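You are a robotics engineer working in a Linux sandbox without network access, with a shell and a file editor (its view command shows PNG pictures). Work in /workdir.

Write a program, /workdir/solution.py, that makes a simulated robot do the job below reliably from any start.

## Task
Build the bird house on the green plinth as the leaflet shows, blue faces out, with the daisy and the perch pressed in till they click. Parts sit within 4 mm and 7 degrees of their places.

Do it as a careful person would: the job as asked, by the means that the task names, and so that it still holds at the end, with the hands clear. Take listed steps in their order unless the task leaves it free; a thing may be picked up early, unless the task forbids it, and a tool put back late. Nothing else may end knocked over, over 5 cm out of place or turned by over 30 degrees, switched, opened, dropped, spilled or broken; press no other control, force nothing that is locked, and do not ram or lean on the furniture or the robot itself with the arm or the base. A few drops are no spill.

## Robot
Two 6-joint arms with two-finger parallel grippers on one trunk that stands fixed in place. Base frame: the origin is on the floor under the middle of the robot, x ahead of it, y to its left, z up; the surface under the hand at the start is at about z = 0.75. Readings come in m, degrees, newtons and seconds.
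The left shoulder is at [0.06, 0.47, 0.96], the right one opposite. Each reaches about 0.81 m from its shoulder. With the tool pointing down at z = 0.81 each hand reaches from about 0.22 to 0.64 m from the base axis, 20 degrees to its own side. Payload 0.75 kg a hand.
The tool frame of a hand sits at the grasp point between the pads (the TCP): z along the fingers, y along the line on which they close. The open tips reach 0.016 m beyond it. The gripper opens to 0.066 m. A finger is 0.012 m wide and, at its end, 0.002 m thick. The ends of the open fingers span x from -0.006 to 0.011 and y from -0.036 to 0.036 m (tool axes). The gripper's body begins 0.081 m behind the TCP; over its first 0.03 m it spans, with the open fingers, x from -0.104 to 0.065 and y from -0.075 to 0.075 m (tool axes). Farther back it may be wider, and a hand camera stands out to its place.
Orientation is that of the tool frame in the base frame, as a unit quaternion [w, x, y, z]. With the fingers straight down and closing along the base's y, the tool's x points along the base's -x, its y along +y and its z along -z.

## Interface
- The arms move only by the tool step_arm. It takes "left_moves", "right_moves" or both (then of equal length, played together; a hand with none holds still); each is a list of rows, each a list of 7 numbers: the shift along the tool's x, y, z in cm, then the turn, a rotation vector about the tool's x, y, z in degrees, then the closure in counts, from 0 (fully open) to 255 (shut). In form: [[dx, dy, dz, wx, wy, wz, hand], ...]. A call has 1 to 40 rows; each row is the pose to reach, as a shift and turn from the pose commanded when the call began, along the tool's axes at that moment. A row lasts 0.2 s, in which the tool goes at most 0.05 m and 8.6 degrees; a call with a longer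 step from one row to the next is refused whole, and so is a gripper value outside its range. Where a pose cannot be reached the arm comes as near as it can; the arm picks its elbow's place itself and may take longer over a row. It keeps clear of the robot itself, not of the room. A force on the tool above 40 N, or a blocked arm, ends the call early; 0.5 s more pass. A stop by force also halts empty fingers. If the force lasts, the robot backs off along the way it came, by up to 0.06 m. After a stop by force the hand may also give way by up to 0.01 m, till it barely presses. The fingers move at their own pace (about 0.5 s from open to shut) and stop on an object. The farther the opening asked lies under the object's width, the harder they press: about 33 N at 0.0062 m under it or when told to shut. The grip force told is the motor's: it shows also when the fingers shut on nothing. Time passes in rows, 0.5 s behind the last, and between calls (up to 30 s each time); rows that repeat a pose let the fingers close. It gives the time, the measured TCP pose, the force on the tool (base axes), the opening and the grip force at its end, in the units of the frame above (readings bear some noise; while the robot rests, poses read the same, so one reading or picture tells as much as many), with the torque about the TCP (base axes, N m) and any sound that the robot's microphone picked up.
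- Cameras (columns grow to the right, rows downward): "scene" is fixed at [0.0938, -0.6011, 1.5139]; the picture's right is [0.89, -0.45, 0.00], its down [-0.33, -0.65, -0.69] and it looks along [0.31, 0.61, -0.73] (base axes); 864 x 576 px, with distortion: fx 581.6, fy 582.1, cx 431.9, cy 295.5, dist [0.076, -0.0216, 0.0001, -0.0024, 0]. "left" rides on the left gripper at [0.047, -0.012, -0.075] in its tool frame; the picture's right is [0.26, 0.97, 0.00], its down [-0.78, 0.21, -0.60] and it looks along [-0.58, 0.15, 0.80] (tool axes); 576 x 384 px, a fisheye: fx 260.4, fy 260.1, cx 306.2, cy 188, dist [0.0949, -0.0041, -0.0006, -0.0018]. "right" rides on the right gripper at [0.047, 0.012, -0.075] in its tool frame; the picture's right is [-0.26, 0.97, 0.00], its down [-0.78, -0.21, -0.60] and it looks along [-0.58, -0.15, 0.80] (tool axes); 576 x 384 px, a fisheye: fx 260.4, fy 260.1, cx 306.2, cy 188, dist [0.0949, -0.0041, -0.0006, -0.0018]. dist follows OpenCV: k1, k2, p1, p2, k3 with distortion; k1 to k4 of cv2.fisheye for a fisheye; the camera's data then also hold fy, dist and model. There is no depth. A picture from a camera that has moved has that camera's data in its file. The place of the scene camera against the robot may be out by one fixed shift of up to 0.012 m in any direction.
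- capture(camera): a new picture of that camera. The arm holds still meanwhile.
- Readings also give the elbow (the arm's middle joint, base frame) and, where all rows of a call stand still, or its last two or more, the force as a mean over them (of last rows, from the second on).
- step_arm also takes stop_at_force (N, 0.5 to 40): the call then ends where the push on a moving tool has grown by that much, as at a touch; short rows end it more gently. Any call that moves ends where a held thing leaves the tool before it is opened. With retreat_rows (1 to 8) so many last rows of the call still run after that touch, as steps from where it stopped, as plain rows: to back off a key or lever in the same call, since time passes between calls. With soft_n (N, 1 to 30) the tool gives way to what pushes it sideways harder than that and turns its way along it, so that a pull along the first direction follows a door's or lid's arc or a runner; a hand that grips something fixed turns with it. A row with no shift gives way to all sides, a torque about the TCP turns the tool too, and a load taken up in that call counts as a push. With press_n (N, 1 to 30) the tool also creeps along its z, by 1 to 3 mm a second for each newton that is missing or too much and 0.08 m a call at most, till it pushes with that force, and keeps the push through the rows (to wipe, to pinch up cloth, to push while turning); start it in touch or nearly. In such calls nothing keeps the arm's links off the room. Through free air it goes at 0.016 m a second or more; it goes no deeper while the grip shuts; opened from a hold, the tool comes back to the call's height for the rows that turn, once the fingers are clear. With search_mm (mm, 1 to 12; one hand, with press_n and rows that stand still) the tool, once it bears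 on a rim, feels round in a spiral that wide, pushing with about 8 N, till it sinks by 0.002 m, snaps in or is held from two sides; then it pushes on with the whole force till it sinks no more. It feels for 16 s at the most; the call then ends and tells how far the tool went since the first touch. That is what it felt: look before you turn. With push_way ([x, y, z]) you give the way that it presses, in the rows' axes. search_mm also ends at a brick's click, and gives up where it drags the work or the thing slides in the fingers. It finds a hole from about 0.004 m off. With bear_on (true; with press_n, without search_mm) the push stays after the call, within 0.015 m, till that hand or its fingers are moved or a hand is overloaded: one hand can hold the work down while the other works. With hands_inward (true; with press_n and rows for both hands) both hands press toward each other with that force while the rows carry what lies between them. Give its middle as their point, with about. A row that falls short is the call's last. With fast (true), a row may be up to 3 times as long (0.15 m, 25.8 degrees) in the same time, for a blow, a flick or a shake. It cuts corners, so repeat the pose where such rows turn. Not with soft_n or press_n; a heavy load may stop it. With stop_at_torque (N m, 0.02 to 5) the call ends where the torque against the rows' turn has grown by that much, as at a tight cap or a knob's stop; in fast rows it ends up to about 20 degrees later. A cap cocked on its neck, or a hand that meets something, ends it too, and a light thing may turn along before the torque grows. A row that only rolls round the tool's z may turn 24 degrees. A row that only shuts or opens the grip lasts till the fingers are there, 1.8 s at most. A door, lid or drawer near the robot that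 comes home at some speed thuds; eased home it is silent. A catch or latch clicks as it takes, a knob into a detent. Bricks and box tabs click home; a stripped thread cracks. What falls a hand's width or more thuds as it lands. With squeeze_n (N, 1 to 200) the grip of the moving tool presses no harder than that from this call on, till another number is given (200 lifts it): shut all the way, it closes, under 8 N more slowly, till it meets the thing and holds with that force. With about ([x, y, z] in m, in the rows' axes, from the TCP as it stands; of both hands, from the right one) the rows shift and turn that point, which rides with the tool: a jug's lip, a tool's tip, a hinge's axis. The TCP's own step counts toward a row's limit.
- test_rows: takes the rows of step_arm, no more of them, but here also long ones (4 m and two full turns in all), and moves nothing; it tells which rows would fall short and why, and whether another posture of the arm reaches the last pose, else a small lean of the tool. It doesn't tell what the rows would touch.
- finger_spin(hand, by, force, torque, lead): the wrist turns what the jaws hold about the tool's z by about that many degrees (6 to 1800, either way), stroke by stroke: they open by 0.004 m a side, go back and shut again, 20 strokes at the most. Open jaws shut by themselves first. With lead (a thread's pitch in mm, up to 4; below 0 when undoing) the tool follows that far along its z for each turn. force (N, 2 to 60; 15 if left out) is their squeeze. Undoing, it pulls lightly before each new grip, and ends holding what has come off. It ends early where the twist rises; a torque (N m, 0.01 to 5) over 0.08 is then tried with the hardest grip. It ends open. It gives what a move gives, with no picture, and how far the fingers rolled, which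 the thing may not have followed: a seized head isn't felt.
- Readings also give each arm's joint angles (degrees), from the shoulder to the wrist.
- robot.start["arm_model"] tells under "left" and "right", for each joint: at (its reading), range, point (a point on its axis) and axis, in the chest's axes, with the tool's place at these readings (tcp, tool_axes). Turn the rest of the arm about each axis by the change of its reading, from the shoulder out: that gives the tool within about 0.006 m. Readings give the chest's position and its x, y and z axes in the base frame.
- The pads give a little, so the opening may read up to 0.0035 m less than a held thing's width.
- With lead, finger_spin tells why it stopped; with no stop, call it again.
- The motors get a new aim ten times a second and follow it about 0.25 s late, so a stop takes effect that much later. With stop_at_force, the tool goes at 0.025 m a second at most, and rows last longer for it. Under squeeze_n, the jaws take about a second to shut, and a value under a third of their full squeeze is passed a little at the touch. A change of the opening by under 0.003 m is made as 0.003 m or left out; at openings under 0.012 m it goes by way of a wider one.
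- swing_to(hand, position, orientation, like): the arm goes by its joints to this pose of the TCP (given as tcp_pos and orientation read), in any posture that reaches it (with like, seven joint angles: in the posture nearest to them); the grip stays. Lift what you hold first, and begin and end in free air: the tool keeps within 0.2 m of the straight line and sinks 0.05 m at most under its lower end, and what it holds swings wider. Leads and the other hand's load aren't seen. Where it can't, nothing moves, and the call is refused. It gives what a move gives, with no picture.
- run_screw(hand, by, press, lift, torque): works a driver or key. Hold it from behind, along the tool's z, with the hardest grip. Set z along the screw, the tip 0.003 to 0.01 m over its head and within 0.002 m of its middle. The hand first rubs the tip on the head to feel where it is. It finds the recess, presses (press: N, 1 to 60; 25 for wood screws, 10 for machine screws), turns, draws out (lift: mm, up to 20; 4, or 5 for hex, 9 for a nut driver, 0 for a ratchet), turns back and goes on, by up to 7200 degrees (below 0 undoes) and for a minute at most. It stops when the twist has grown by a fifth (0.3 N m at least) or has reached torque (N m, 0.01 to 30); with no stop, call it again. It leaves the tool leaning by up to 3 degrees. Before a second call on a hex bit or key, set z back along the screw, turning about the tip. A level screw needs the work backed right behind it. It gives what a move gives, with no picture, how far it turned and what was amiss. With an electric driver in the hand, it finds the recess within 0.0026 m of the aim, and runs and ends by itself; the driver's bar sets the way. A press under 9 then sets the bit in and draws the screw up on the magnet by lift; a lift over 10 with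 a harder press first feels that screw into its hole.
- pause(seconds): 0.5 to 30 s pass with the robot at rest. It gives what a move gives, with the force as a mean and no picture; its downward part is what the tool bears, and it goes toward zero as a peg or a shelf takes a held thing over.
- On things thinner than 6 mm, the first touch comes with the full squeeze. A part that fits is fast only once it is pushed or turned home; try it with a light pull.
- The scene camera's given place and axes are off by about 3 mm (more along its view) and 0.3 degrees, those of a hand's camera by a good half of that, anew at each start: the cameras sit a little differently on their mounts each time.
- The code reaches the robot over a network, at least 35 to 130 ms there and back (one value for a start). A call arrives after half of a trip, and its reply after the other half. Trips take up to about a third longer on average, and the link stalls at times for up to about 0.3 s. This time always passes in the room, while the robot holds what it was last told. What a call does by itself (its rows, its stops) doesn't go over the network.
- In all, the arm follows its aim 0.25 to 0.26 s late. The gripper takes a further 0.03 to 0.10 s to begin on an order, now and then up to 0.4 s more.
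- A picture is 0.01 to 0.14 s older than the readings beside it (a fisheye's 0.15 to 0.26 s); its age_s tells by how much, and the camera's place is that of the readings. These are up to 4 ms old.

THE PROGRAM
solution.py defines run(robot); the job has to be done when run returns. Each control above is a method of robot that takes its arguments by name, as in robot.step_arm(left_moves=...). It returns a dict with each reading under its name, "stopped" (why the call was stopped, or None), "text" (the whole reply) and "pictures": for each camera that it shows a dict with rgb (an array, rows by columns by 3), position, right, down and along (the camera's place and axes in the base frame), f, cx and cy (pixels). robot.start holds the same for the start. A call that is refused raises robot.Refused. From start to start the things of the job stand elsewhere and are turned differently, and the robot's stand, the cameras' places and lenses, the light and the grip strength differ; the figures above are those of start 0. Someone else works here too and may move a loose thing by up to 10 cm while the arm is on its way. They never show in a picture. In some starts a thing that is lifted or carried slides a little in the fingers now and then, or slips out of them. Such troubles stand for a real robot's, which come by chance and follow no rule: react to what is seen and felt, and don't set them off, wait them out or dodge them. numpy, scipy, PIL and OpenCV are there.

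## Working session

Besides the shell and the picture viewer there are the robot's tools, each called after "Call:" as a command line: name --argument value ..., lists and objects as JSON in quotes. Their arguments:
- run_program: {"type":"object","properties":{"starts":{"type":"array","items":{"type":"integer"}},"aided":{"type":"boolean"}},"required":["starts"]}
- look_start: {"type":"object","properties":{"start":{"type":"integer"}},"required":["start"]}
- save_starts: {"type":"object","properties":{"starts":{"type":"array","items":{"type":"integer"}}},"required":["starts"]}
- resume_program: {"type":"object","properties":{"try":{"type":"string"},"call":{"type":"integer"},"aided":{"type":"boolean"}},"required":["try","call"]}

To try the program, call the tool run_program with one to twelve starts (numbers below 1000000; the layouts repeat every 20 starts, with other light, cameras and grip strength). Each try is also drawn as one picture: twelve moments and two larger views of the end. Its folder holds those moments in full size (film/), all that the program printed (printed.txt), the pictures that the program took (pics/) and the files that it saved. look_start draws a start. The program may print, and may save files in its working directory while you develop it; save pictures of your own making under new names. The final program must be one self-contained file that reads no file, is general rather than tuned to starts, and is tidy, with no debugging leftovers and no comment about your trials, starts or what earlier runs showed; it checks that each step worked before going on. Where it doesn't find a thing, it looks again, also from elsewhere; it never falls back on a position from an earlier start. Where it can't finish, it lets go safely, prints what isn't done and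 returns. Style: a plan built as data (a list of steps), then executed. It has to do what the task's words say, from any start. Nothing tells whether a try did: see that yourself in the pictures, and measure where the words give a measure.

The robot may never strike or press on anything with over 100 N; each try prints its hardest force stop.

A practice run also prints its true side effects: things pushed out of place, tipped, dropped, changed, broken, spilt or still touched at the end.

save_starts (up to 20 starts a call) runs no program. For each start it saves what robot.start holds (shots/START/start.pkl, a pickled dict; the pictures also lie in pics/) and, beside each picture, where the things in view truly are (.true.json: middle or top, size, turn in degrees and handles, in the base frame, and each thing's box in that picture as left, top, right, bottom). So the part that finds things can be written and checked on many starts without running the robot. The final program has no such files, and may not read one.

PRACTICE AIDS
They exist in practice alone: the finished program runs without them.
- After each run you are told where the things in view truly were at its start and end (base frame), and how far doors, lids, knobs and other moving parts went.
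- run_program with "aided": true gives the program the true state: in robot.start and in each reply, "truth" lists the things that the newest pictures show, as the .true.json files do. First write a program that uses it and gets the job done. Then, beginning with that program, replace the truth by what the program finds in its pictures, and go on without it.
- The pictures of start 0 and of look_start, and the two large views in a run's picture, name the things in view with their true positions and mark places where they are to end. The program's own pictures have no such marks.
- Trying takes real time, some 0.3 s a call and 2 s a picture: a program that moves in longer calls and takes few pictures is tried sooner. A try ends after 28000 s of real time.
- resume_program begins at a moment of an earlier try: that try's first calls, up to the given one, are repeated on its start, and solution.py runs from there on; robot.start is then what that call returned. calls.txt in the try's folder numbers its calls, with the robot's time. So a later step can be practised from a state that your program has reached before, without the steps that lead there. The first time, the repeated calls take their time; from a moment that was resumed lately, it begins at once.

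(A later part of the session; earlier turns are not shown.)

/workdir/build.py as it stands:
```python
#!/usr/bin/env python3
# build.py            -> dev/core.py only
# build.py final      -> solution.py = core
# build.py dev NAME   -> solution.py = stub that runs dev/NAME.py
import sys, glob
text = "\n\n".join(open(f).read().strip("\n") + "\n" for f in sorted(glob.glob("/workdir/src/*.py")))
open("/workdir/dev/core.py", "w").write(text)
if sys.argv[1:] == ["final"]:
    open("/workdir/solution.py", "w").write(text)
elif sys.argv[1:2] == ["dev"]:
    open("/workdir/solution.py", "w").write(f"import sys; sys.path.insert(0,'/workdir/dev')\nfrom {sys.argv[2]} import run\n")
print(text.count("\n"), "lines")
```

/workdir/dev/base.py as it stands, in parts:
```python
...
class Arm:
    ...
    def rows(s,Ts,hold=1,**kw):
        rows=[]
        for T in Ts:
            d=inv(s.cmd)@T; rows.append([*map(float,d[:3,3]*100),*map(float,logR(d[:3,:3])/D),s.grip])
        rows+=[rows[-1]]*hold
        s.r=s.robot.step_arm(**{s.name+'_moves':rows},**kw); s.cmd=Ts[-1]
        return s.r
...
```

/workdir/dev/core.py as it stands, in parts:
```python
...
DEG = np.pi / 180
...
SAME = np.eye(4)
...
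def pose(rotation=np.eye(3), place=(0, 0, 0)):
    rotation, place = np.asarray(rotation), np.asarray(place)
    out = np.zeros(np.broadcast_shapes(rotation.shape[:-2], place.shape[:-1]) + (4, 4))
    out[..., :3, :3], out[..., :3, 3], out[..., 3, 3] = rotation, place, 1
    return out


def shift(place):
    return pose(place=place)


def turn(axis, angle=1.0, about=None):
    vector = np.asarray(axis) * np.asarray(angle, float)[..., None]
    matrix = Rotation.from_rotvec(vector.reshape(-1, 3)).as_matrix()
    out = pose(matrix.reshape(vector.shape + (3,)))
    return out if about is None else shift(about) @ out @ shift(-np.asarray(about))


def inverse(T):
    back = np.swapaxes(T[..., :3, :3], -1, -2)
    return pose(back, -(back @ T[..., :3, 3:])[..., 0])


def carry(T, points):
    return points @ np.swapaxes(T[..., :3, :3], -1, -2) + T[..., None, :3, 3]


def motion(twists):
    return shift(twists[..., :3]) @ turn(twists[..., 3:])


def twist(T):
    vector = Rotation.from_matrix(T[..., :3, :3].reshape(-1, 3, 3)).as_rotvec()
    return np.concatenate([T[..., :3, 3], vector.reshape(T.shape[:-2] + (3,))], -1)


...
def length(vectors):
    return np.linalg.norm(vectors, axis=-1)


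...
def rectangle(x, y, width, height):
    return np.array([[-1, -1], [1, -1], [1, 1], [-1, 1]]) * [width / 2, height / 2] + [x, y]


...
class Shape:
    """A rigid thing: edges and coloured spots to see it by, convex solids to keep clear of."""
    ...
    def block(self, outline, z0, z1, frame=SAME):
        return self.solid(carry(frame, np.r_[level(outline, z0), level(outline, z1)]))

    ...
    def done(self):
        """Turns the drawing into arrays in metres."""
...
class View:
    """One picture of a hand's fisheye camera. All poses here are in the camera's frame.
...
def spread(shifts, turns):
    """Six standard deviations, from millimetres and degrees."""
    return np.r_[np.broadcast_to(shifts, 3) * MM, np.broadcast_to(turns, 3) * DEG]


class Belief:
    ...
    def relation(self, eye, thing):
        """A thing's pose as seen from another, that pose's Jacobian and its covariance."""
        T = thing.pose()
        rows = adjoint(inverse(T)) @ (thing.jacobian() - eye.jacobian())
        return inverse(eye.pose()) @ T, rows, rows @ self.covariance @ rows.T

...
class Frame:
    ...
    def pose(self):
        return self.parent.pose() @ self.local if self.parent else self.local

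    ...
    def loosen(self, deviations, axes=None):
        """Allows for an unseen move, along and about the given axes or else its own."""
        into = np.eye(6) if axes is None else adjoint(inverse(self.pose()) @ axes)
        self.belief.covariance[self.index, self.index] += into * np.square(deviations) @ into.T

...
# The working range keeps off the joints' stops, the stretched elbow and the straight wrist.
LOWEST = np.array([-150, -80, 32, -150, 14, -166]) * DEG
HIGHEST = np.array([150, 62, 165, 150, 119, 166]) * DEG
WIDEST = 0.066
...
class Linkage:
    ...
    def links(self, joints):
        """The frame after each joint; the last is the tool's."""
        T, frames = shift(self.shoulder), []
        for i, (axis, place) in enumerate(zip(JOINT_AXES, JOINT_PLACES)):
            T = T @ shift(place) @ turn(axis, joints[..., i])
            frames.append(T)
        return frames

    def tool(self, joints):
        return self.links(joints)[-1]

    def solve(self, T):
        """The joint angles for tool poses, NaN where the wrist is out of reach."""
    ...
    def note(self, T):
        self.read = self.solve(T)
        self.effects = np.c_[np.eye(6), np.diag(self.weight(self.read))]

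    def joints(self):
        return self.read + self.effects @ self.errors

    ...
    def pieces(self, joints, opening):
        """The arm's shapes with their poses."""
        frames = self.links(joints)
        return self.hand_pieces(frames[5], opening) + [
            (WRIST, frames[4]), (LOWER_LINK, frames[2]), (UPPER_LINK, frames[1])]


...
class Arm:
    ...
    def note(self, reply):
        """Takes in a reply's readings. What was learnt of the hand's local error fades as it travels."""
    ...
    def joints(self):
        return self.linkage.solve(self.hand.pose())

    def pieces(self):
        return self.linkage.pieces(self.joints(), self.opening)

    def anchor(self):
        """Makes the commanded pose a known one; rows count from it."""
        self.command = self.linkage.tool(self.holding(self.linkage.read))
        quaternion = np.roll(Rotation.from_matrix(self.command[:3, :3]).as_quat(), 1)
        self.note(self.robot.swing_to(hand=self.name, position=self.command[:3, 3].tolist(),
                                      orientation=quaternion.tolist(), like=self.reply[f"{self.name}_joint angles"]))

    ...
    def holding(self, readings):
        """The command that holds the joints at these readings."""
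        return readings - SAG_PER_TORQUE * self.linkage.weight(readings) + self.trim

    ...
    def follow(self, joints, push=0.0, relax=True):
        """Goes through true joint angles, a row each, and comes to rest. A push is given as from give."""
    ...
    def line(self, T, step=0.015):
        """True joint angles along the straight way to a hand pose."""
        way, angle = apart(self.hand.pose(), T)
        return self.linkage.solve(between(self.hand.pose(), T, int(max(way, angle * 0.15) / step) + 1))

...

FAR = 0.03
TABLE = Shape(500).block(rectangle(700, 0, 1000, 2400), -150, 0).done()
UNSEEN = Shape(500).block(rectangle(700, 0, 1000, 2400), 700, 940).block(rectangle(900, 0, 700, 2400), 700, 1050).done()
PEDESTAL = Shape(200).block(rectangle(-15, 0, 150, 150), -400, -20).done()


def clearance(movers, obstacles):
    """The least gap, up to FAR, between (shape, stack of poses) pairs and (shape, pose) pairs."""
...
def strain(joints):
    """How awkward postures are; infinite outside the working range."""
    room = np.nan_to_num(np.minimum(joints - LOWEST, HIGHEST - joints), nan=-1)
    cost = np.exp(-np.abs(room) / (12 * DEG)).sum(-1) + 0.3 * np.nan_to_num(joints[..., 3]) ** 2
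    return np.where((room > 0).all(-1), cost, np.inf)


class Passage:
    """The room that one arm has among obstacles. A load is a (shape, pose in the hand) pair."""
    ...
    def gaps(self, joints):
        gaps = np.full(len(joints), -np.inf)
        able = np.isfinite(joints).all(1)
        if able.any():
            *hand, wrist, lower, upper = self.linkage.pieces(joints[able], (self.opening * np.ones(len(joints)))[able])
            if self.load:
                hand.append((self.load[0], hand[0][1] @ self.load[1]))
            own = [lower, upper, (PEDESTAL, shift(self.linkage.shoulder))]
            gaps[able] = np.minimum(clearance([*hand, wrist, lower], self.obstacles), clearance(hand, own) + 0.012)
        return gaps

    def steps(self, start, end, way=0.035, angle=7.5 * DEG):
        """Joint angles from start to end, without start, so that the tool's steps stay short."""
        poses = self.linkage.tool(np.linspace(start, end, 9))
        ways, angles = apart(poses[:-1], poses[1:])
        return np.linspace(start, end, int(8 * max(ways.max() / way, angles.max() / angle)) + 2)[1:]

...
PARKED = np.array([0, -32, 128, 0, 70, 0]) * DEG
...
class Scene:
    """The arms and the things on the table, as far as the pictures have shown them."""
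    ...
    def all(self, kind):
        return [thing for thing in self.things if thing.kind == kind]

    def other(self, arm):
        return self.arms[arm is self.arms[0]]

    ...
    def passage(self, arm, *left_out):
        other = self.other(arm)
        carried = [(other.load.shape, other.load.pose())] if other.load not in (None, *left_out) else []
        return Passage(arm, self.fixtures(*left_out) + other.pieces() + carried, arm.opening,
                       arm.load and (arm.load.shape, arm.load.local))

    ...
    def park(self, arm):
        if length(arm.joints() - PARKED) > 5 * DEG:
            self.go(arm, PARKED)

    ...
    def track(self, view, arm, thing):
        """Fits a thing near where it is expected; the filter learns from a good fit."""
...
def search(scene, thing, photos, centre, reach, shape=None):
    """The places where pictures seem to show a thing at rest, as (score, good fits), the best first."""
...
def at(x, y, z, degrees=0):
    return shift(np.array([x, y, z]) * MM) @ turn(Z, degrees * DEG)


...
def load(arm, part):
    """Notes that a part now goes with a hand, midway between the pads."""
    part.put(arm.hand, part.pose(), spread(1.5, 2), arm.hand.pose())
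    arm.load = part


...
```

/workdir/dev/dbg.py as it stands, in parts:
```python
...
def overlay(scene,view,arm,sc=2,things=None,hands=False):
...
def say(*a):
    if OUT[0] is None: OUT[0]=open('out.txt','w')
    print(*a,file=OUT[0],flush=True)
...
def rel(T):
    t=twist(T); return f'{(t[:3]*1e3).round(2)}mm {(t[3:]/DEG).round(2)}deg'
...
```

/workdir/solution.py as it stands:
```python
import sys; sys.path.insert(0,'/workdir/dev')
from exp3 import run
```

View /workdir/tmp/a.png

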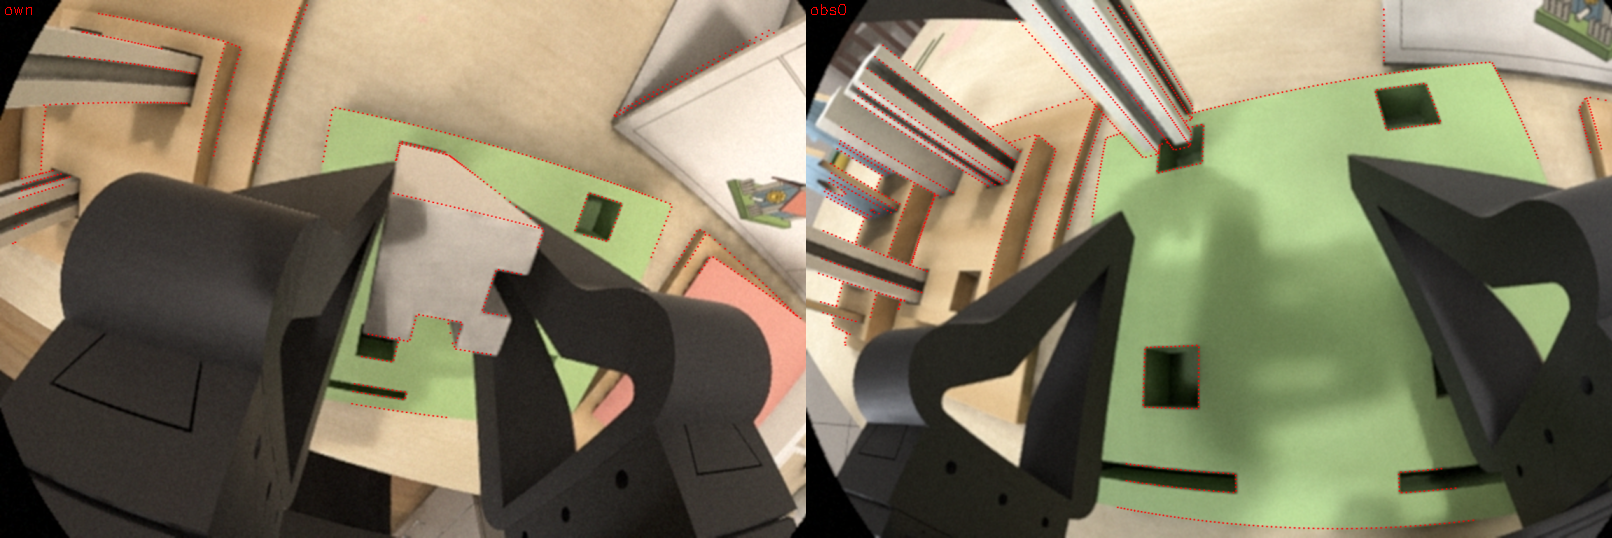

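```bash
cd /workdir; cat > tmp/q1.py <<'EOF'
import sys; sys.path.insert(0,'dev')
from dbg import *
L=load('runs/017_start0'); sc=pickle.load(open('runs/017_start0/state76.pkl','rb'))
l,r=sc.arms
n,kw,rep=L[-1]; rows=np.array(kw['right_moves'])
# command before the call
Lr=L[-2][2]; R0=pose(Rotation.from_quat(np.roll(Lr['right_orientation'],-1)).as_matrix(),Lr['right_tcp_pos'])
C0=r.linkage.tool(r.holding(r.linkage.solve(R0)))
Ts=C0@motion(np.c_[rows[:,:3]/100,rows[:,3:6]*DEG]); q=r.linkage.solve(Ts)
mine=r.linkage.pieces(q,.066); oth=l.linkage.pieces(l.linkage.read,.021)
import core; core.FAR=.15
names='palm f1 f2 wrist lower upper'.split()
for i,m in enumerate(mine):
    print(names[i],[(names[j],(clearance([m],[o])[:10]*1e3).round().astype(int).tolist()) for j,o in enumerate(oth[:4]) if clearance([m],[o]).min()<.1])
print((Ts[:10,:3,3]*1e3).round()); print((q[:10]/DEG).round())
print(rep['right_joint angles'])
EOF
python3 tmp/q1.py; grep -h "robot's body" -r runs/*/calls.txt | head; python3 - <<'EOF'
import pickle
s=pickle.load(open('/workdir/shots/0/start.pkl','rb')); print(s.keys()); print(s['arm_model']['left'].keys())
EOF
```

```text
dict_keys(['stopped', 'text', 'clock', 'left_tcp_pos', 'left_orientation', 'left_ft_force', 'left_ft_torque', 'left_width', 'left_grip_force', 'left_joint angles', 'left_elbow', 'right_tcp_pos', 'right_orientation', 'right_ft_force', 'right_ft_torque', 'right_width', 'right_grip_force', 'right_joint angles', 'right_elbow', 'chest position', 'chest axes', 'pictures', 'arm_model'])
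dict_keys(['at', 'range', 'point', 'axis', 'slides', 'tcp', 'tool_axes'])Traceback (most recent call last):
  File "/workdir/tmp/q1.py", line 7, in <module>
    Lr=L[-2][2]; R0=pose(Rotation.from_quat(np.roll(Lr['right_orientation'],-1)).as_matrix(),Lr['right_tcp_pos'])
                                                    ~~^^^^^^^^^^^^^^^^^^^^^
KeyError: 'right_orientation'
```

```bash
cd /workdir; sed -i 's/Lr=L\[-2\]\[2\]/Lr=L[-3][2]/' tmp/q1.py; python3 tmp/q1.py
```

```text
palm [('palm', [29, 28, 31, 40, 50, 62, 77, 92, 110, 129]), ('f1', [60, 74, 88, 105, 123, 140, 150, 150, 150, 150]), ('f2', [79, 91, 102, 118, 128, 140, 150, 150, 150, 150]), ('wrist', [72, 80, 91, 104, 119, 136, 150, 150, 150, 150])]
f1 [('palm', [64, 74, 83, 90, 100, 120, 150, 150, 150, 150]), ('f1', [59, 71, 85, 107, 133, 150, 150, 150, 150, 150]), ('f2', [94, 107, 119, 150, 150, 150, 150, 150, 150, 150])]
f2 [('palm', [38, 33, 32, 35, 39, 53, 71, 90, 111, 150]), ('f1', [56, 62, 71, 88, 107, 128, 150, 150, 150, 150]), ('f2', [56, 62, 71, 88, 107, 128, 150, 150, 150, 150]), ('wrist', [73, 76, 85, 101, 120, 140, 150, 150, 150, 150])]
wrist [('palm', [51, 59, 71, 85, 101, 117, 132, 146, 150, 150])]
lower [('palm', [76, 88, 99, 111, 122, 150, 150, 150, 150, 150])]
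upper []
[[ 410.   46.  840.]
 [ 398.   31.  841.]
 [ 383.   15.  840.]
 [ 367.   -2.  839.]
 [ 349.  -20.  838.]
 [ 329.  -39.  837.]
 [ 308.  -58.  836.]
 [ 284.  -78.  836.]
 [ 260.  -98.  838.]
 [ 234. -117.  840.]]
[[ 67.  45.  82. -83.  38. -62.]
 [ 69.  44.  84. -78.  42. -60.]
 [ 70.  42.  85. -72.  46. -59.]
 [ 71.  41.  87. -67.  50. -57.]
 [ 73.  39.  89. -61.  54. -56.]
 [ 74.  37.  91. -56.  59. -54.]
 [ 76.  36.  93. -51.  63. -53.]
 [ 77.  34.  94. -45.  67. -51.]
 [ 78.  33.  96. -40.  71. -50.]
 [ 80.  31.  98. -34.  75. -48.]]
[73.3, 41.3, 0.0, 89.1, -59.4, 55.7, -55.2]
```

```bash
cd /workdir; cat > dev/exp4.py <<'EOF'
from dbg import *
def test(robot,arm,q):
    Ts=arm.linkage.tool(q); st=twist(inverse(arm.command)@Ts)
    rows=np.c_[st[:,:3]*100,st[:,3:]/DEG,np.zeros(len(st))].tolist()
    return robot.test_rows(**{arm.name+'_moves':rows})
def run(robot):
    sc=Scene(robot); l,r=sc.arms; D=np.random.default_rng(1); out=[]
    for a in sc.arms: a.anchor(); sc.park(a)
    def batch(arm,n,lo,hi):
        k=0
        while k<n:
            T=pose(Rotation.random(1,D).as_matrix()[0],D.uniform(lo,hi)); q=arm.linkage.solve(T)
            if not np.isfinite(strain(q)): continue
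            q0=arm.linkage.solve(arm.command); way=np.linspace(q0,q,41)[1:]
            try: rep=test(robot,arm,way)
            except robot.Refused as e: say('refused',e); continue
            k+=1; o=sc.other(arm)
            out.append((arm.name,way,rep,o.linkage.solve(o.command),o.linkage.read))
            if len(out)<6: say(rep)
    batch(r,150,[.15,-.5,.76],[.45,.2,1.1]); batch(l,60,[.15,-.2,.76],[.45,.5,1.1])
    l.follow(sc.passage(l).steps(l.joints(),l.linkage.solve(pose((turn(X,-40*DEG)@turn(Y,np.pi))[:3,:3],[.45,.0,1.05]))))
    batch(r,200,[.40,-.06,1.0],[.50,.08,1.12])
    pickle.dump(out,open('tests.pkl','wb'))
EOF
./build.py dev exp4
```

```text
1581 lines
```

Call:
run_program --starts '[0]' --aided true

```text
start 0: the program ran to its end; ended at 48 s after 415 calls; force stops 0; side effects: none; picture: runs/018_start0/film.png
truly, at the start (base frame, m): bird house plinth middle [0.429, 0.044, 0.763], turned -77.0 degrees; grooved post middle [0.388, 0.292, 0.82], turned -84.0 degrees; grooved post middle [0.467, 0.3, 0.82], turned 6.0 degrees; grooved post middle [0.394, 0.227, 0.82], turned -84.0 degrees; grooved post middle [0.474, 0.236, 0.82], turned -174.0 degrees; side wall middle [0.343, 0.408, 0.81], turned -84.0 degrees; side wall middle [0.391, 0.413, 0.81], turned -84.0 degrees; drilled gable middle [0.442, 0.418, 0.841], turned -84.0 degrees; plain gable middle [0.487, 0.423, 0.841], turned -84.0 degrees; picket fence middle [0.438, -0.333, 0.792], turned -90.0 degrees; picket fence middle [0.491, -0.333, 0.792], turned -90.0 degrees; pitched roof middle [0.452, -0.173, 0.809], turned -90.0 degrees; daisy ring middle [0.364, -0.285, 0.767], turned -90.0 degrees; perch peg middle [0.351, -0.373, 0.767], turned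 79.0 degrees; parts board middle [0.432, -0.233, 0.761], turned -90.0 degrees; leaflet middle [0.65, -0.19, 0.883], turned -90.0 degrees
truly, at the end (base frame, m): bird house plinth middle [0.429, 0.044, 0.763], turned -77.0 degrees; grooved post middle [0.388, 0.292, 0.82], turned -84.0 degrees; grooved post middle [0.467, 0.3, 0.82], turned 6.0 degrees; grooved post middle [0.394, 0.227, 0.82], turned -84.0 degrees; grooved post middle [0.474, 0.236, 0.82], turned -174.0 degrees; side wall middle [0.343, 0.408, 0.81], turned -84.0 degrees; side wall middle [0.391, 0.413, 0.81], turned -84.0 degrees; drilled gable middle [0.442, 0.418, 0.841], turned -84.0 degrees; plain gable middle [0.487, 0.423, 0.841], turned -84.0 degrees; picket fence middle [0.438, -0.333, 0.792], turned -90.0 degrees; picket fence middle [0.491, -0.333, 0.792], turned -90.0 degrees; pitched roof middle [0.452, -0.173, 0.809], turned -90.0 degrees; daisy ring middle [0.364, -0.285, 0.767], turned -90.0 degrees; perch peg middle [0.351, -0.373, 0.767], turned 79.0 degrees; art brush middle [0.29, -0.54, 0.755], turned -90.0 degrees; gel swatch tile middle [0.39, -0.45, 0.751], turned -90.0 degrees
```

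```bash
cd /workdir; head -c 1500 runs/018_start0/out.txt; cat > tmp/q2.py <<'EOF'
import sys,re; sys.path.insert(0,'dev')
from dbg import *
from collections import Counter
O=pickle.load(open('runs/018_start0/tests.pkl','rb'))
C=Counter(re.sub(r'[-\d.]+','#',o[2]['text'])[:330] for o in O)
for k,v in C.most_common(8): print(v,k)
EOF
python3 tmp/q2.py
```

```text
{'stopped': None, 'text': 'every row is in reach', 'every row is in reach': '', 'truth': [{'name': 'bird house plinth', 'centre': [0.429, 0.044, 0.763], 'size': [0.19, 0.17, 0.026], 'yaw': -77.0, 'tilt': 0, 'foot_top_z': [0.75, 0.776]}, {'name': 'grooved post', 'centre': [0.388, 0.292, 0.82], 'size': [0.022, 0.022, 0.115], 'yaw': -84.0, 'tilt': 0, 'foot_top_z': [0.763, 0.878]}, {'name': 'grooved post', 'centre': [0.467, 0.3, 0.82], 'size': [0.022, 0.022, 0.115], 'yaw': 6.0, 'tilt': 0, 'foot_top_z': [0.763, 0.878]}, {'name': 'grooved post', 'centre': [0.394, 0.227, 0.82], 'size': [0.022, 0.022, 0.115], 'yaw': -84.0, 'tilt': 0, 'foot_top_z': [0.763, 0.878]}, {'name': 'grooved post', 'centre': [0.474, 0.236, 0.82], 'size': [0.022, 0.022, 0.115], 'yaw': -174.0, 'tilt': 0, 'foot_top_z': [0.763, 0.878]}, {'name': 'side wall', 'centre': [0.343, 0.408, 0.81], 'size': [0.086, 0.095, 0.006], 'yaw': -84.0, 'tilt': 90, 'foot_top_z': [0.763, 0.858]}, {'name': 'side wall', 'centre': [0.391, 0.413, 0.81], 'size': [0.086, 0.095, 0.006], 'yaw': -84.0, 'tilt': 90, 'foot_top_z': [0.763, 0.858]}, {'name': 'drilled gable', 'centre': [0.442, 0.418, 0.841], 'size': [0.122, 0.156, 0.006], 'yaw': -84.0, 'tilt': 87, 'foot_top_z': [0.763, 0.92]}, {'name': 'plain gable', 'centre': [0.487, 0.423, 0.841], 'size': [0.122, 0.156, 0.006], 'yaw': -84.0, 'tilt': 89, 'foot_top_z': [0.763, 0.92]}, {'name': 'picket fence', 'centre': [0.438, -0.333,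 0.792], 'size': [0.06, 0.006, 0.058], 'yaw': -90.0, 'tilt': 0, 'f300 every row is in reach
12 right hand would fall short: row # (row #: the arm would meet the other arm; short by # m and # degrees; another posture of the arm reaches the last pose)
5 right hand would fall short: row # (row #: joint # at its end (# is at the shoulder); short by # m and # degrees; another posture of the arm reaches the last pose)
4 right hand would fall short: row #, #, #, # (row #: the arm would meet the robot's body; short by # m and # degrees; no clear posture reaches the last pose from here; it does with the tool turned by [#, #, #] degrees about the base axes)
4 right hand would fall short: row #, #, #, #, # (row #: joint # at its end (# is at the shoulder); short by # m and # degrees; another posture of the arm reaches the last pose)
3 right hand would fall short: row #, #, #, #, #, #, #, #, #, #, #, #, # (row #: joint # at its end (# is at the shoulder); short by # m and # degrees; another posture of the arm reaches the last pose)
3 right hand would fall short: row #, #, #, #, #, # (row #: joint # at its end (# is at the shoulder); short by # m and # degrees; another posture of the arm reaches the last pose)
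3 right hand would fall short: row #, #, #, #, #, #, #, #, #, #, #, # (row #: the arm would meet the robot's body; short by # m and # degrees; no clear posture reaches the last pose from here)
```

```bash
cd /workdir; cat > tmp/q2.py <<'EOF'
import sys,re; sys.path.insert(0,'dev')
from dbg import *
import core; core.FAR=.12
O=pickle.load(open('runs/018_start0/tests.pkl','rb'))
sc=pickle.load(open('runs/017_start0/state76.pkl','rb')); A={a.name:a for a in sc.arms}
okw=[]
for name,way,rep,oc,orr in O:
    a=A[name]; m=re.search(r'\(row (\d+): (.*?);',rep['text']); k=int(m[1])-1 if m else 40
    F=a.linkage.links(way)
    okw+=[(F[4][i,:3,3]) for i in range(min(k,40))]
    if not m: continue
    if 'body' in m[2]: print('BODY',name,k,'wrist',(F[4][k,:3,3]*1e3).round(),'tcp',(F[5][k,:3,3]*1e3).round(),'elbow',(F[2][k,:3,3]*1e3).round(),(way[k]/DEG).round())
    elif 'joint' in m[2]: print('J',m[2][:8],(way[k]/DEG).round(),end='; ')
okw=np.array(okw); print()
for y0 in (-.2,-.15,-.1,-.05,0,.05,.1,.15):
    s=okw[(abs(okw[:,1]-y0)<.025)]; print(y0,[ (round(s[(abs(s[:,2]-z)<.04),0].min(initial=9),3)) for z in (.85,.93,1.0,1.08,1.16,1.24)])
EOF
python3 tmp/q2.py | cut -c1-1500
```

```text
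J joint 6  [  34.   10.  107.   21.   88. -154.]; BODY right 37 wrist [ 237. -129.  918.] tcp [ 235. -322.  864.] elbow [ 162. -273. 1170.] [ 63.  35. 112. -27. 104. -41.]
J joint 6  [ 86.  16. 118. -71.  82. -56.]; J joint 6  [ -1.  -1. 147.  52.  93. 146.]; BODY right 29 wrist [ 235. -314. 1023.] tcp [ 197. -414.  854.] elbow [  99. -436. 1261.] [ 42.  -2. 144. -15.  67. -23.]
J joint 4  [ 27.   6. 141. -92.  56. -74.]; J joint 6  [  52.   21.   72.  -32.   58. -124.]; J joint 4  [  76.  -49.  162. -120.   47.  -30.]; BODY right 26 wrist [ 216. -674.  938.] tcp [ 193. -529.  802.] elbow [ 157. -596. 1221.] [-53.  20. 141.  23.  64. 103.]
J joint 6  [ -8. -16. 120.  55.  67. 151.]; J joint 6  [ 51.   6. 142. -46.  85. -95.]; BODY right 33 wrist [ 143. -218.  972.] tcp [ 232. -370.  879.] elbow [ 100. -349. 1238.] [ 72.  13. 139. -42.  82. -40.]
J joint 6  [ 68.  19.  99. -71.  89. -87.]; J joint 4  [  78.  -11.  155. -124.   55.   -3.]; BODY right 38 wrist [ 202. -216.  865.] tcp [ 282. -377.  778.] elbow [ 173. -267. 1159.] [ 61.  38. 130. -52.  71.  14.]
BODY right 36 wrist [ 361. -541.  931.] tcp [ 201. -432.  883.] elbow [ 239. -512. 1204.] [-13.  26. 130.  21.  99. 151.]
BODY right 25 wrist [ 135. -571. 1122.] tcp [ 151. -479.  946.] elbow [ -33. -344. 1222.] [-54. -42. 152.  20.  91.  98.]
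BODY right 28 wrist [ 245. -607.  973.] tcp [ 184. -465.  847.] elbow [ 145. -533. 1247.] [-37.   9. 147.  24.  73. 119.]
J joint 6  [  75.   26.   62.  -40.   92. -110.]; BODY right 31 wrist [157. -30. 965.] tcp [ 298. -145.  884.] elbow [ 109. -248. 1165.] [ 78.  37.  95. -55.  92. -65.]
J joint 6  [ 78.  13. 117. -49.  92. -82.]; BODY right 32 wrist [ 206. -367.  989.] tcp [ 249. -430.  805.] elbow [ 103. -440. 1261.] [ 35.  -1. 156. -44.  33.  -6.]
BODY right 28 wrist [ 192. -128.  942.] tcp [ 324. -259.  870.] elbow [ 132. -283. 1191.] [ 69.  30. 117. -59.  85. -59.]
BODY right 36 wrist [  33. -332. 1032.] tcp [ 223. -394. 1038.] elbow [  70. -523. 1261.] [101. -21. 161. -68. 110. -52.]
J joint 6  [  66.   20.  104.  -33.  102. -104.]; BODY right 36 wrist [ 253. -559.  944.] tcp [ 228. -399.  827.] elbow [ 183. -527. 1234.] [-25.  15. 150.  49.  63. -16.]
J joint 5  [  55.   34.   76.  -66.  111. -117.]; BODY right 36 wrist [ 224. -575.  813.] tcp [ 255. -378.  795.] elbow [ 288. -615. 1103.] [-33.  51. 144.  68.  79. -55.]
J joint 4  [-17.  24. 139.  84.  72.  86.]; BODY right 34 wrist [ 271. -231. 1016.] tcp [ 210. -280.  832.] elbow [ 140. -380. 1241.] [ 49.  12. 127.   4.  64. -39.]
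J joint 6  [ 62.  16. 136. -53.  66. -76.]; BODY right 24 wrist [ 146. -188.  926.] tcp [ 242. -355.  874.] elbow [ 114. -294. 1204.] [ 73.  26. 133. -45.  90.  34.]
J joint 6  [  36.    2.  138.  -18.   20. -131.]; BODY right 33 wrist [ 340. -226.  894.] tcp [ 188. -336.  824.] elbow [ 235. -318. 1159.] [  41.   38.  114.    5.   97. -115.]
J joint 6  [  67.   29.   85.  -26.   77. -103.]; BODY right 33 wrist [ 114. -209.  976.] tcp [ 215. -285.  821.] elbow [  85. -348. 1239.] [ 78.  13. 139. -43.  57. -44.]
BODY right 37 wrist [ 281. -676.  782.] tcp [ 189. -500.  804.] elbow [ 266. -661. 1081.] [-43.  55. 120.  20. 100. -95.]
BODY right 38 wrist [ 165.  -85. 1013.] tcp [222. -63. 823.] elbow [ 106. -302. 1212.] [ 75.  23. 108. -22.  40.  39.]
J joint 4  [ 43.  30. 121. 110.  64. 125.]; BODY right 33 wrist [ 344. -400.  878.] tcp [ 211. -271.  804.] elbow [ 276. -417. 1169.] [  14.   36.  131.   54.   76. -131.]
BODY right 28 wrist [ 232. -237.  942.] tcp [ 282. -401.  840.] elbow [ 159. -335. 1216.] [ 54.  22. 134. -45.  75. -60.]
BODY right 38 wrist [ 246. -333. 1064.] tcp [ 156. -463.  941.] elbow [  67. -465. 1266.] [ 36. -10. 142. -15.  98. -34.]
J joint 6  [ 52.  40.  94. -48.  50. -92.]; J joint 6  [-59.   6.  99. -46.  52. 151.]; J joint 4  [ -27.   44.  123. -114.   86.  -91.]; J joint 4  [  34.   35.  146. -114.   96.  -25.]; BODY left 33 wrist [121. 304. 880.] tcp [316. 315. 840.] elbow [ 134.  269. 1178.] [ -70.   33.  154.  108.   81. -140.]
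J joint 6  [-64.  17.  78. -17.  60. 128.]; BODY left 36 wrist [ 114.  493. 1121.] tcp [182. 407. 954.] elbow [-160.  375. 1150.] [  23.  -63.  158.  -33.   77. -120.]
J joint 4  [ -20.    4.  144. -127.  101.  -96.]; J joint 6  [  19.   16.  127.  -70.   81. -114.]; J joint 6  [-74.  17. 107.  81.  75.  71.]; BODY left 37 wrist [343. 162. 907.] tcp [170.  93. 834.] elbow [ 223.  293. 1149.] [-47.  41. 103. -61.  84. 126.]
J joint 6  [-52.  21. 122.  25.  78. 108.]; J joint 4  [ -35.   30.  131. -127.   92.  -94.]; BODY left 21 wrist [196. 199. 966.] tcp [271. 352. 862.] elbow [ 128.  334. 1225.] [-63.  19. 131.  44.  79.  62.]
J joint 6  [-53.  15. 103.  39.  74. 108.]; BODY left 38 wrist [226. 131. 853.] tcp [165.  -1. 990.] elbow [ 173.  240. 1128.] [ -64.   46.  111. -141.  116.  -41.]
BODY left 33 wrist [373. 422. 832.] tcp [196. 332. 803.] elbow [ 314.  431. 1126.] [ -9.  46. 123. -35.  91.  78.]
J joint 6  [-74.  34.  73.  62.  97.  99.]; BODY left 25 wrist [120. 211. 947.] tcp [213. 379. 891.] elbow [  95.  321. 1225.] [-77.  19. 139.  40.  90.  55.]
BODY left 34 wrist [338. 293. 948.] tcp [181. 196. 870.] elbow [ 211.  373. 1208.] [-33.  25. 125. -57.  82.  48.]
BODY left 17 wrist [ 245.  632. 1020.] tcp [187. 501. 880.] elbow [ 109.  513. 1259.] [ 41.   1. 142. -18.  80.  37.]
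BODY left 32 wrist [139. 300. 993.] tcp [243. 303. 822.] elbow [  83.  422. 1261.] [-65.  -1. 155.  68.  31.   7.]
J joint 6  [ 40.  13. 106. -87.  78. -98.]; J joint 6  [ 44.  17.  99. -81.  72. -95.]; J joint 6  [  35.    5.  104.  -69.   40. -104.]; J joint 2  [ 38.  47.  63. 126.  78. 139.]; J joint 6  [ 51.  10. 109. -94.  49. -71.]; J joint 6  [ 46.   8. 107. -91.  62. -84.]; J joint 2  [  63.   38.   89. -115.   81.  -52.]; J joint 2  [  56.   36.   95. -140.   71.  -24.]; J joint 6  [  48.   12.   94.  -75.   66. -100.]; J joint 6  [ 44.   9.  99. -84.  62. -99.]; J joint 4  [ 39.  10. 111. 124.  33. 106.]; J joint 6  [ 59.  14.  97. -66.  42. -85.]; J joint 6  [ 39.  17. 106. -96.  85. -96.]; J joint 4  [ 36.   7. 111. 109.  35. 120.]; J joint 6  [  51.    9.   89.  -44.   71. -118.]; 
-0.2 [np.float64(0.211), np.float64(0.161), np.float64(0.125), np.float64(0.171), np.float64(0.193), np.float64(0.21)]
-0.15 [np.float64(0.411), np.float64(0.206), np.float64(0.061), np.float64(0.124), np.float64(0.186), np.float64(0.263)]
-0.1 [np.float64(0.189), np.float64(0.213), np.float64(0.032), np.float64(0.055), np.float64(0.148), np.float64(0.255)]
-0.05 [np.float64(9.0), np.float64(0.193), np.float64(0.174), np.float64(0.148), np.float64(0.106), np.float64(0.219)]
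0 [np.float64(9.0), np.float64(0.191), np.float64(0.235), np.float64(0.213), np.float64(0.21), np.float64(0.205)]
0.05 [np.float64(9.0), np.float64(0.205), np.float64(0.205), np.float64(0.225), np.float64(0.012), np.float64(0.275)]
0.1 [np.float64(9.0), np.float64(9.0), np.float64(0.275), np.float64(0.186), np.float64(0.046), np.float64(0.155)]
0.15 [np.float64(0.236), np.float64(0.256), np.float64(9.0), np.float64(0.222), np.float64(0.152), np.float64(0.196)]
```

```bash
cd /workdir; cat > dev/exp4.py <<'EOF'
from dbg import *
def test(robot,arm,q):
    Ts=arm.linkage.tool(q); st=twist(inverse(arm.command)@Ts)
    if length(st[:,3:]).max()>170*DEG: return None
    rows=np.c_[st[:,:3]*100,st[:,3:]/DEG,np.zeros(len(st))].tolist()
    return robot.test_rows(**{arm.name+'_moves':rows})
def run(robot):
    sc=Scene(robot); l,r=sc.arms; D=np.random.default_rng(2); out=[]
    for a in sc.arms: a.anchor(); sc.park(a)
    def batch(arm,n,lo,hi):
        k=0
        while k<n:
            T=pose(Rotation.random(1,D).as_matrix()[0],D.uniform(lo,hi)); q=arm.linkage.solve(T)
            if not np.isfinite(strain(q)): continue
            q0=arm.linkage.solve(arm.command); way=q0+(q-q0)*(1-np.linspace(1,0,41)[1:,None]**1.5)
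            try: rep=test(robot,arm,way)
            except robot.Refused as e: say('refused',e); continue
            if rep is None: continue
            k+=1; o=sc.other(arm)
            out.append((arm.name,way,{'text':rep['text']},o.linkage.solve(o.command),o.linkage.read))
    r.follow(sc.passage(r).steps(r.joints(),np.array([45,15,100,0,60,0])*DEG))
    batch(r,700,[.1,-.6,.74],[.36,.1,1.0])
    l.follow(sc.passage(l).steps(l.joints(),l.linkage.solve(pose((turn(X,-40*DEG)@turn(Y,np.pi))[:3,:3],[.45,.0,1.05]))))
    batch(r,400,[.41,-.05,1.0],[.49,.06,1.1])
    pickle.dump(out,open('tests.pkl','wb'))
EOF
./build.py dev exp4
```

```text
1581 lines
```

Call:
run_program --starts '[0]' --aided true

```text
start 0: the program ran to its end; ended at 109 s after 1106 calls; force stops 0; side effects: none; picture: runs/019_start0/film.png
truly, at the start (base frame, m): bird house plinth middle [0.429, 0.044, 0.763], turned -77.0 degrees; grooved post middle [0.388, 0.292, 0.82], turned -84.0 degrees; grooved post middle [0.467, 0.3, 0.82], turned 6.0 degrees; grooved post middle [0.394, 0.227, 0.82], turned -84.0 degrees; grooved post middle [0.474, 0.236, 0.82], turned -174.0 degrees; side wall middle [0.343, 0.408, 0.81], turned -84.0 degrees; side wall middle [0.391, 0.413, 0.81], turned -84.0 degrees; drilled gable middle [0.442, 0.418, 0.841], turned -84.0 degrees; plain gable middle [0.487, 0.423, 0.841], turned -84.0 degrees; picket fence middle [0.438, -0.333, 0.792], turned -90.0 degrees; picket fence middle [0.491, -0.333, 0.792], turned -90.0 degrees; pitched roof middle [0.452, -0.173, 0.809], turned -90.0 degrees; daisy ring middle [0.364, -0.285, 0.767], turned -90.0 degrees; perch peg middle [0.351, -0.373, 0.767], turned 79.0 degrees; parts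 board middle [0.432, -0.233, 0.761], turned -90.0 degrees; leaflet middle [0.65, -0.19, 0.883], turned -90.0 degrees
truly, at the end (base frame, m): bird house plinth middle [0.429, 0.044, 0.763], turned -77.0 degrees; grooved post middle [0.388, 0.292, 0.82], turned -84.0 degrees; grooved post middle [0.467, 0.3, 0.82], turned 6.0 degrees; grooved post middle [0.394, 0.227, 0.82], turned -84.0 degrees; grooved post middle [0.474, 0.236, 0.82], turned -174.0 degrees; side wall middle [0.343, 0.408, 0.81], turned -84.0 degrees; side wall middle [0.391, 0.413, 0.81], turned -84.0 degrees; drilled gable middle [0.442, 0.418, 0.841], turned -84.0 degrees; plain gable middle [0.487, 0.423, 0.841], turned -84.0 degrees; picket fence middle [0.438, -0.333, 0.792], turned -90.0 degrees; picket fence middle [0.491, -0.333, 0.792], turned -90.0 degrees; pitched roof middle [0.452, -0.173, 0.809], turned -90.0 degrees; daisy ring middle [0.364, -0.285, 0.767], turned -90.0 degrees; perch peg middle [0.351, -0.373, 0.767], turned 79.0 degrees; parts board middle [0.432, -0.233, 0.761], turned -90.0 degrees; leaflet middle [0.65, -0.19, 0.883], turned -90.0 degrees
```

```bash
cd /workdir; cat > tmp/q2.py <<'EOF'
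import sys,re; sys.path.insert(0,'dev')
from dbg import *
import core; core.FAR=.12
O=pickle.load(open('runs/019_start0/tests.pkl','rb'))
sc=pickle.load(open('runs/017_start0/state76.pkl','rb')); l,a=sc.arms
ok=[];bad=[];arm_ok=[];arm_bad=[]
for i,(name,way,rep,oc,orr) in enumerate(O):
    m=re.search(r'\(row (\d+): (.*?);',rep['text']); k=int(m[1])-1 if m else 40
    (ok if i<700 else arm_ok).extend(way[max(0,k-12):k:2][::-1] if i<700 else way[max(0,k-3):k])
    if m and 'body' in m[2]: bad.append(way[k])
    elif m and 'other arm' in m[2]: arm_bad.append(way[k])
    elif m: print(m[2][:20],(way[k]/DEG).round(),end=';')
ok,bad,arm_ok,arm_bad=map(np.array,(ok,bad,arm_ok,arm_bad)); print(len(ok),len(bad),len(arm_ok),len(arm_bad))
pickle.dump((ok,bad,arm_ok,arm_bad,oc,orr),open('tmp/body.pkl','wb'))
pcs=a.linkage.pieces(ok,.066)
im=np.full((900,1600,3),255,np.uint8)
cols=[(0,0,200),(0,150,0),(0,150,0),(200,0,0),(120,120,120)]
for (sh,T),c in list(zip(pcs,cols))[::-1]:
    p=carry(T,sh.skin[::7]).reshape(-1,3)
    for j,z in enumerate((.7,.76,.82,.88,.94,1.0,1.06,1.12)):
        s=p[abs(p[:,2]-z)<.02]; u=((s[:,0]+.05)*700).astype(int); v=((.2-s[:,1])*480).astype(int); k=(u>=0)&(u<400)&(v>=0)&(v<450)
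        im[v[k]+450*(j//4),u[k]+400*(j%4)]=c
for j in range(8):
    o=np.array([400*(j%4),450*(j//4)])
    for x in (0,.1,.2,.3): cv2.line(im,(o[0]+int((x+.05)*700),o[1]),(o[0]+int((x+.05)*700),o[1]+450),(0,0,0),1)
    for y in (0,-.2,-.47): cv2.line(im,(o[0],o[1]+int((.2-y)*480)),(o[0]+400,o[1]+int((.2-y)*480)),(0,0,0),1)
    cv2.putText(im,str((.7,.76,.82,.88,.94,1.0,1.06,1.12)[j]),(o[0]+3,o[1]+20),0,.6,(0,0,0),2)
cv2.imwrite('tmp/a.png',im)
oth=l.linkage.pieces(oc,.066)
for nm,q in (('ok',arm_ok),('bad',arm_bad)):
    g=clearance(a.linkage.pieces(q,.066)[:5],oth)*1e3; print(nm,np.percentile(g,[0,1,5,25,50,75,95,99,100]).round())
EOF
python3 tmp/q2.py | cut -c1-900
```

```text
4171 235 1200 5
ok [-17. -14. -12.  -8.  -3.   7.  23.  32.  51.]
bad [-16. -15. -14.  -8.  -8.  -7.  -3.  -2.  -2.]
```

View /workdir/tmp/a.png

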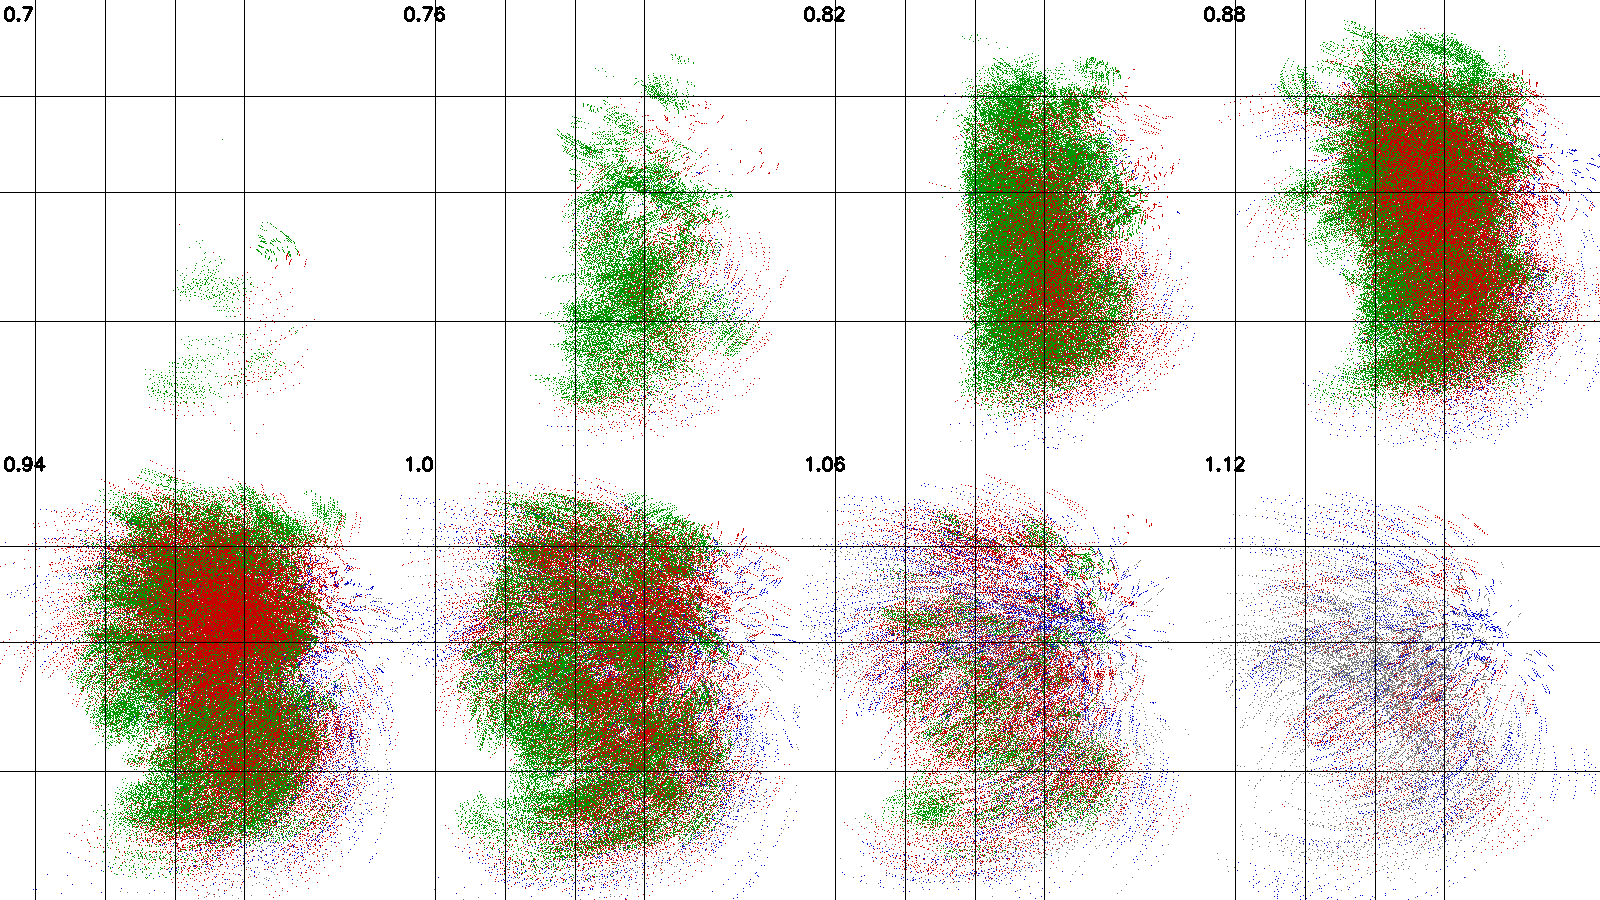

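```bash
cd /workdir; cat > tmp/q3.py <<'EOF'
import sys,re; sys.path.insert(0,'dev')
from dbg import *
import core; core.FAR=.08
ok,bad,*_=pickle.load(open('tmp/body.pkl','rb'))
sc=pickle.load(open('runs/017_start0/state76.pkl','rb')); l,a=sc.arms
ok=ok[::3]
extra=np.array([[74,37,91,-56,59,-54]])*DEG
bad=np.r_[bad,extra]
def feats(q,x0,z0):
    *hand,w,lo,up=a.linkage.pieces(q,.066)
    box=Shape(500).block(rectangle(x0-200,0,400,2000),0,z0).done()
    return clearance([*hand,w,lo],[(box,SAME)]),clearance(hand,[lo,up,(PEDESTAL,shift(a.linkage.shoulder))])
for x0,z0 in ((190,850),(200,860),(210,870),(190,870),(210,850)):
    b,o=feats(bad,x0,z0); B,Oo=feats(ok,x0,z0)
    s=o>.03
    print(x0,z0,'bad(box only)',s.sum(),(np.percentile(b[s],[0,25,50,75,90,97,100])*1e3).round(),'extra',round(b[-1]*1e3),'| ok',(np.percentile(B,[0,1,3,10])*1e3).round())
s=b>.03; print('own',s.sum(),np.sort(o[s]*1e3).round()[-15:], (np.percentile(Oo,[0,1,3,10])*1e3).round())
w=(b>.02)&(o>.02)
for q in bad[w]: print((q/DEG).round(),(a.linkage.tool(q)[:3,3]*1e3).round())
EOF
python3 tmp/q3.py | cut -c1-900
```

```text
190 850 bad(box only) 7 [-16. -16. -15. -13. -11. -10. -10.] extra -10 | ok [-51. -16. -12.  -4.]
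200 860 bad(box only) 7 [-26. -25. -25. -16.  -8.  -6.  -5.] extra -20 | ok [-61. -26. -22. -13.]
210 870 bad(box only) 7 [-35. -33. -20. -11.  -6.  -5.  -5.] extra -30 | ok [-71. -36. -31. -21.]
190 870 bad(box only) 7 [-26. -21. -18.  -8.  -6.  -5.  -5.] extra -23 | ok [-51. -30. -22. -10.]
210 850 bad(box only) 7 [-24. -23. -22. -19. -13.  -8.  -6.] extra -16 | ok [-70. -30. -24. -13.]
own 18 [-12. -11.  -8.  -7.  -6.  -6.  -4.  -1.   1.  11.  12.  13.  16.  18.  23.] [-29.  -6.   2.   9.]
[110.   5. 142. -85.  81.  23.] [ 157. -166.  964.]
```

```bash
cd /workdir; python3 - <<'EOF'
import sys; sys.path.insert(0,'tmp'); from ed import sub
sub('65','''PEDESTAL = Shape(200).block(rectangle(-15, 0, 150, 150), -400, -20).done()
''','''PEDESTAL = Shape(200).block(rectangle(-15, 0, 150, 150), -400, -20).done()
TRUNK = Shape(500).block(rectangle(0, 0, 390, 2000), 0, 855).done()
''')
sub('65','''            own = [lower, upper, (PEDESTAL, shift(self.linkage.shoulder))]
            gaps[able] = np.minimum(clearance([*hand, wrist, lower], self.obstacles), clearance(hand, own) + 0.012)
''','''            gaps[able] = np.min([clearance([*hand, wrist, lower], [*self.obstacles, (TRUNK, SAME)]),
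                                 clearance(hand, [lower]) + 0.012,
                                 clearance(hand, [upper, (PEDESTAL, shift(self.linkage.shoulder))]) - 0.002], axis=0)
''')
sub('50','LOWEST = np.array([-150,','LOWEST = np.array([-100,')
sub('50','HIGHEST = np.array([150,','HIGHEST = np.array([100,')
sub('65','FAR = 0.03','FAR = 0.032')
EOF
./build.py; cat > tmp/q4.py <<'EOF'
import sys,re; sys.path.insert(0,'dev')
from dbg import *
L=load('runs/017_start0'); sc=pickle.load(open('runs/017_start0/state76.pkl','rb')); l,r=sc.arms
print('parked gap',Passage(l,[],.066).gaps(PARKED[None]))
r.note(L[74][2]); part=l.load; pl=sc.all('plinth')[0]; seat=at(-50,65,6,-90)
v=View(L[75][2]['pictures']['right'],r.cast); before=part.local.copy()
sc.track(v,r,pl)
part.loosen(spread(2,2)); m=sc.track(v,r,part); print(m.edges,m.edge_share,rel(inverse(before)@part.local), rel(inverse(pl.pose()@seat)@part.pose()),np.sqrt(np.diag(sc.belief.relation(pl,part)[2]))*[1e3,1e3,1e3,57,57,57])
a=overlay(sc,v,r,4)[0:800,900:1900]
v2=View(L[72][2]['pictures']['left'],l.cast); b=overlay(sc,v2,l,4)[300:1100,800:1800]
cv2.imwrite('tmp/a.png',np.hstack([a,b]))
print('hand local',rel(l.hand.local),'cam',rel(l.camera.local))
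EOF
python3 tmp/q4.py
```

```text
1583 lines
parked gap [0.03]
256 0.9843963478844788 [-2.1   0.57  0.72]mm [0.15 0.44 0.39]deg [-2.01  0.54 33.2 ]mm [0.11 0.4  0.42]deg [0.7  0.38 0.69 0.54 0.92 0.44]
hand local [0.18 0.04 0.43]mm [ 0.14 -0.06 -0.  ]deg cam [ 44.43 -11.47 -73.41]mm [-31.26 -24.    72.38]deg
```

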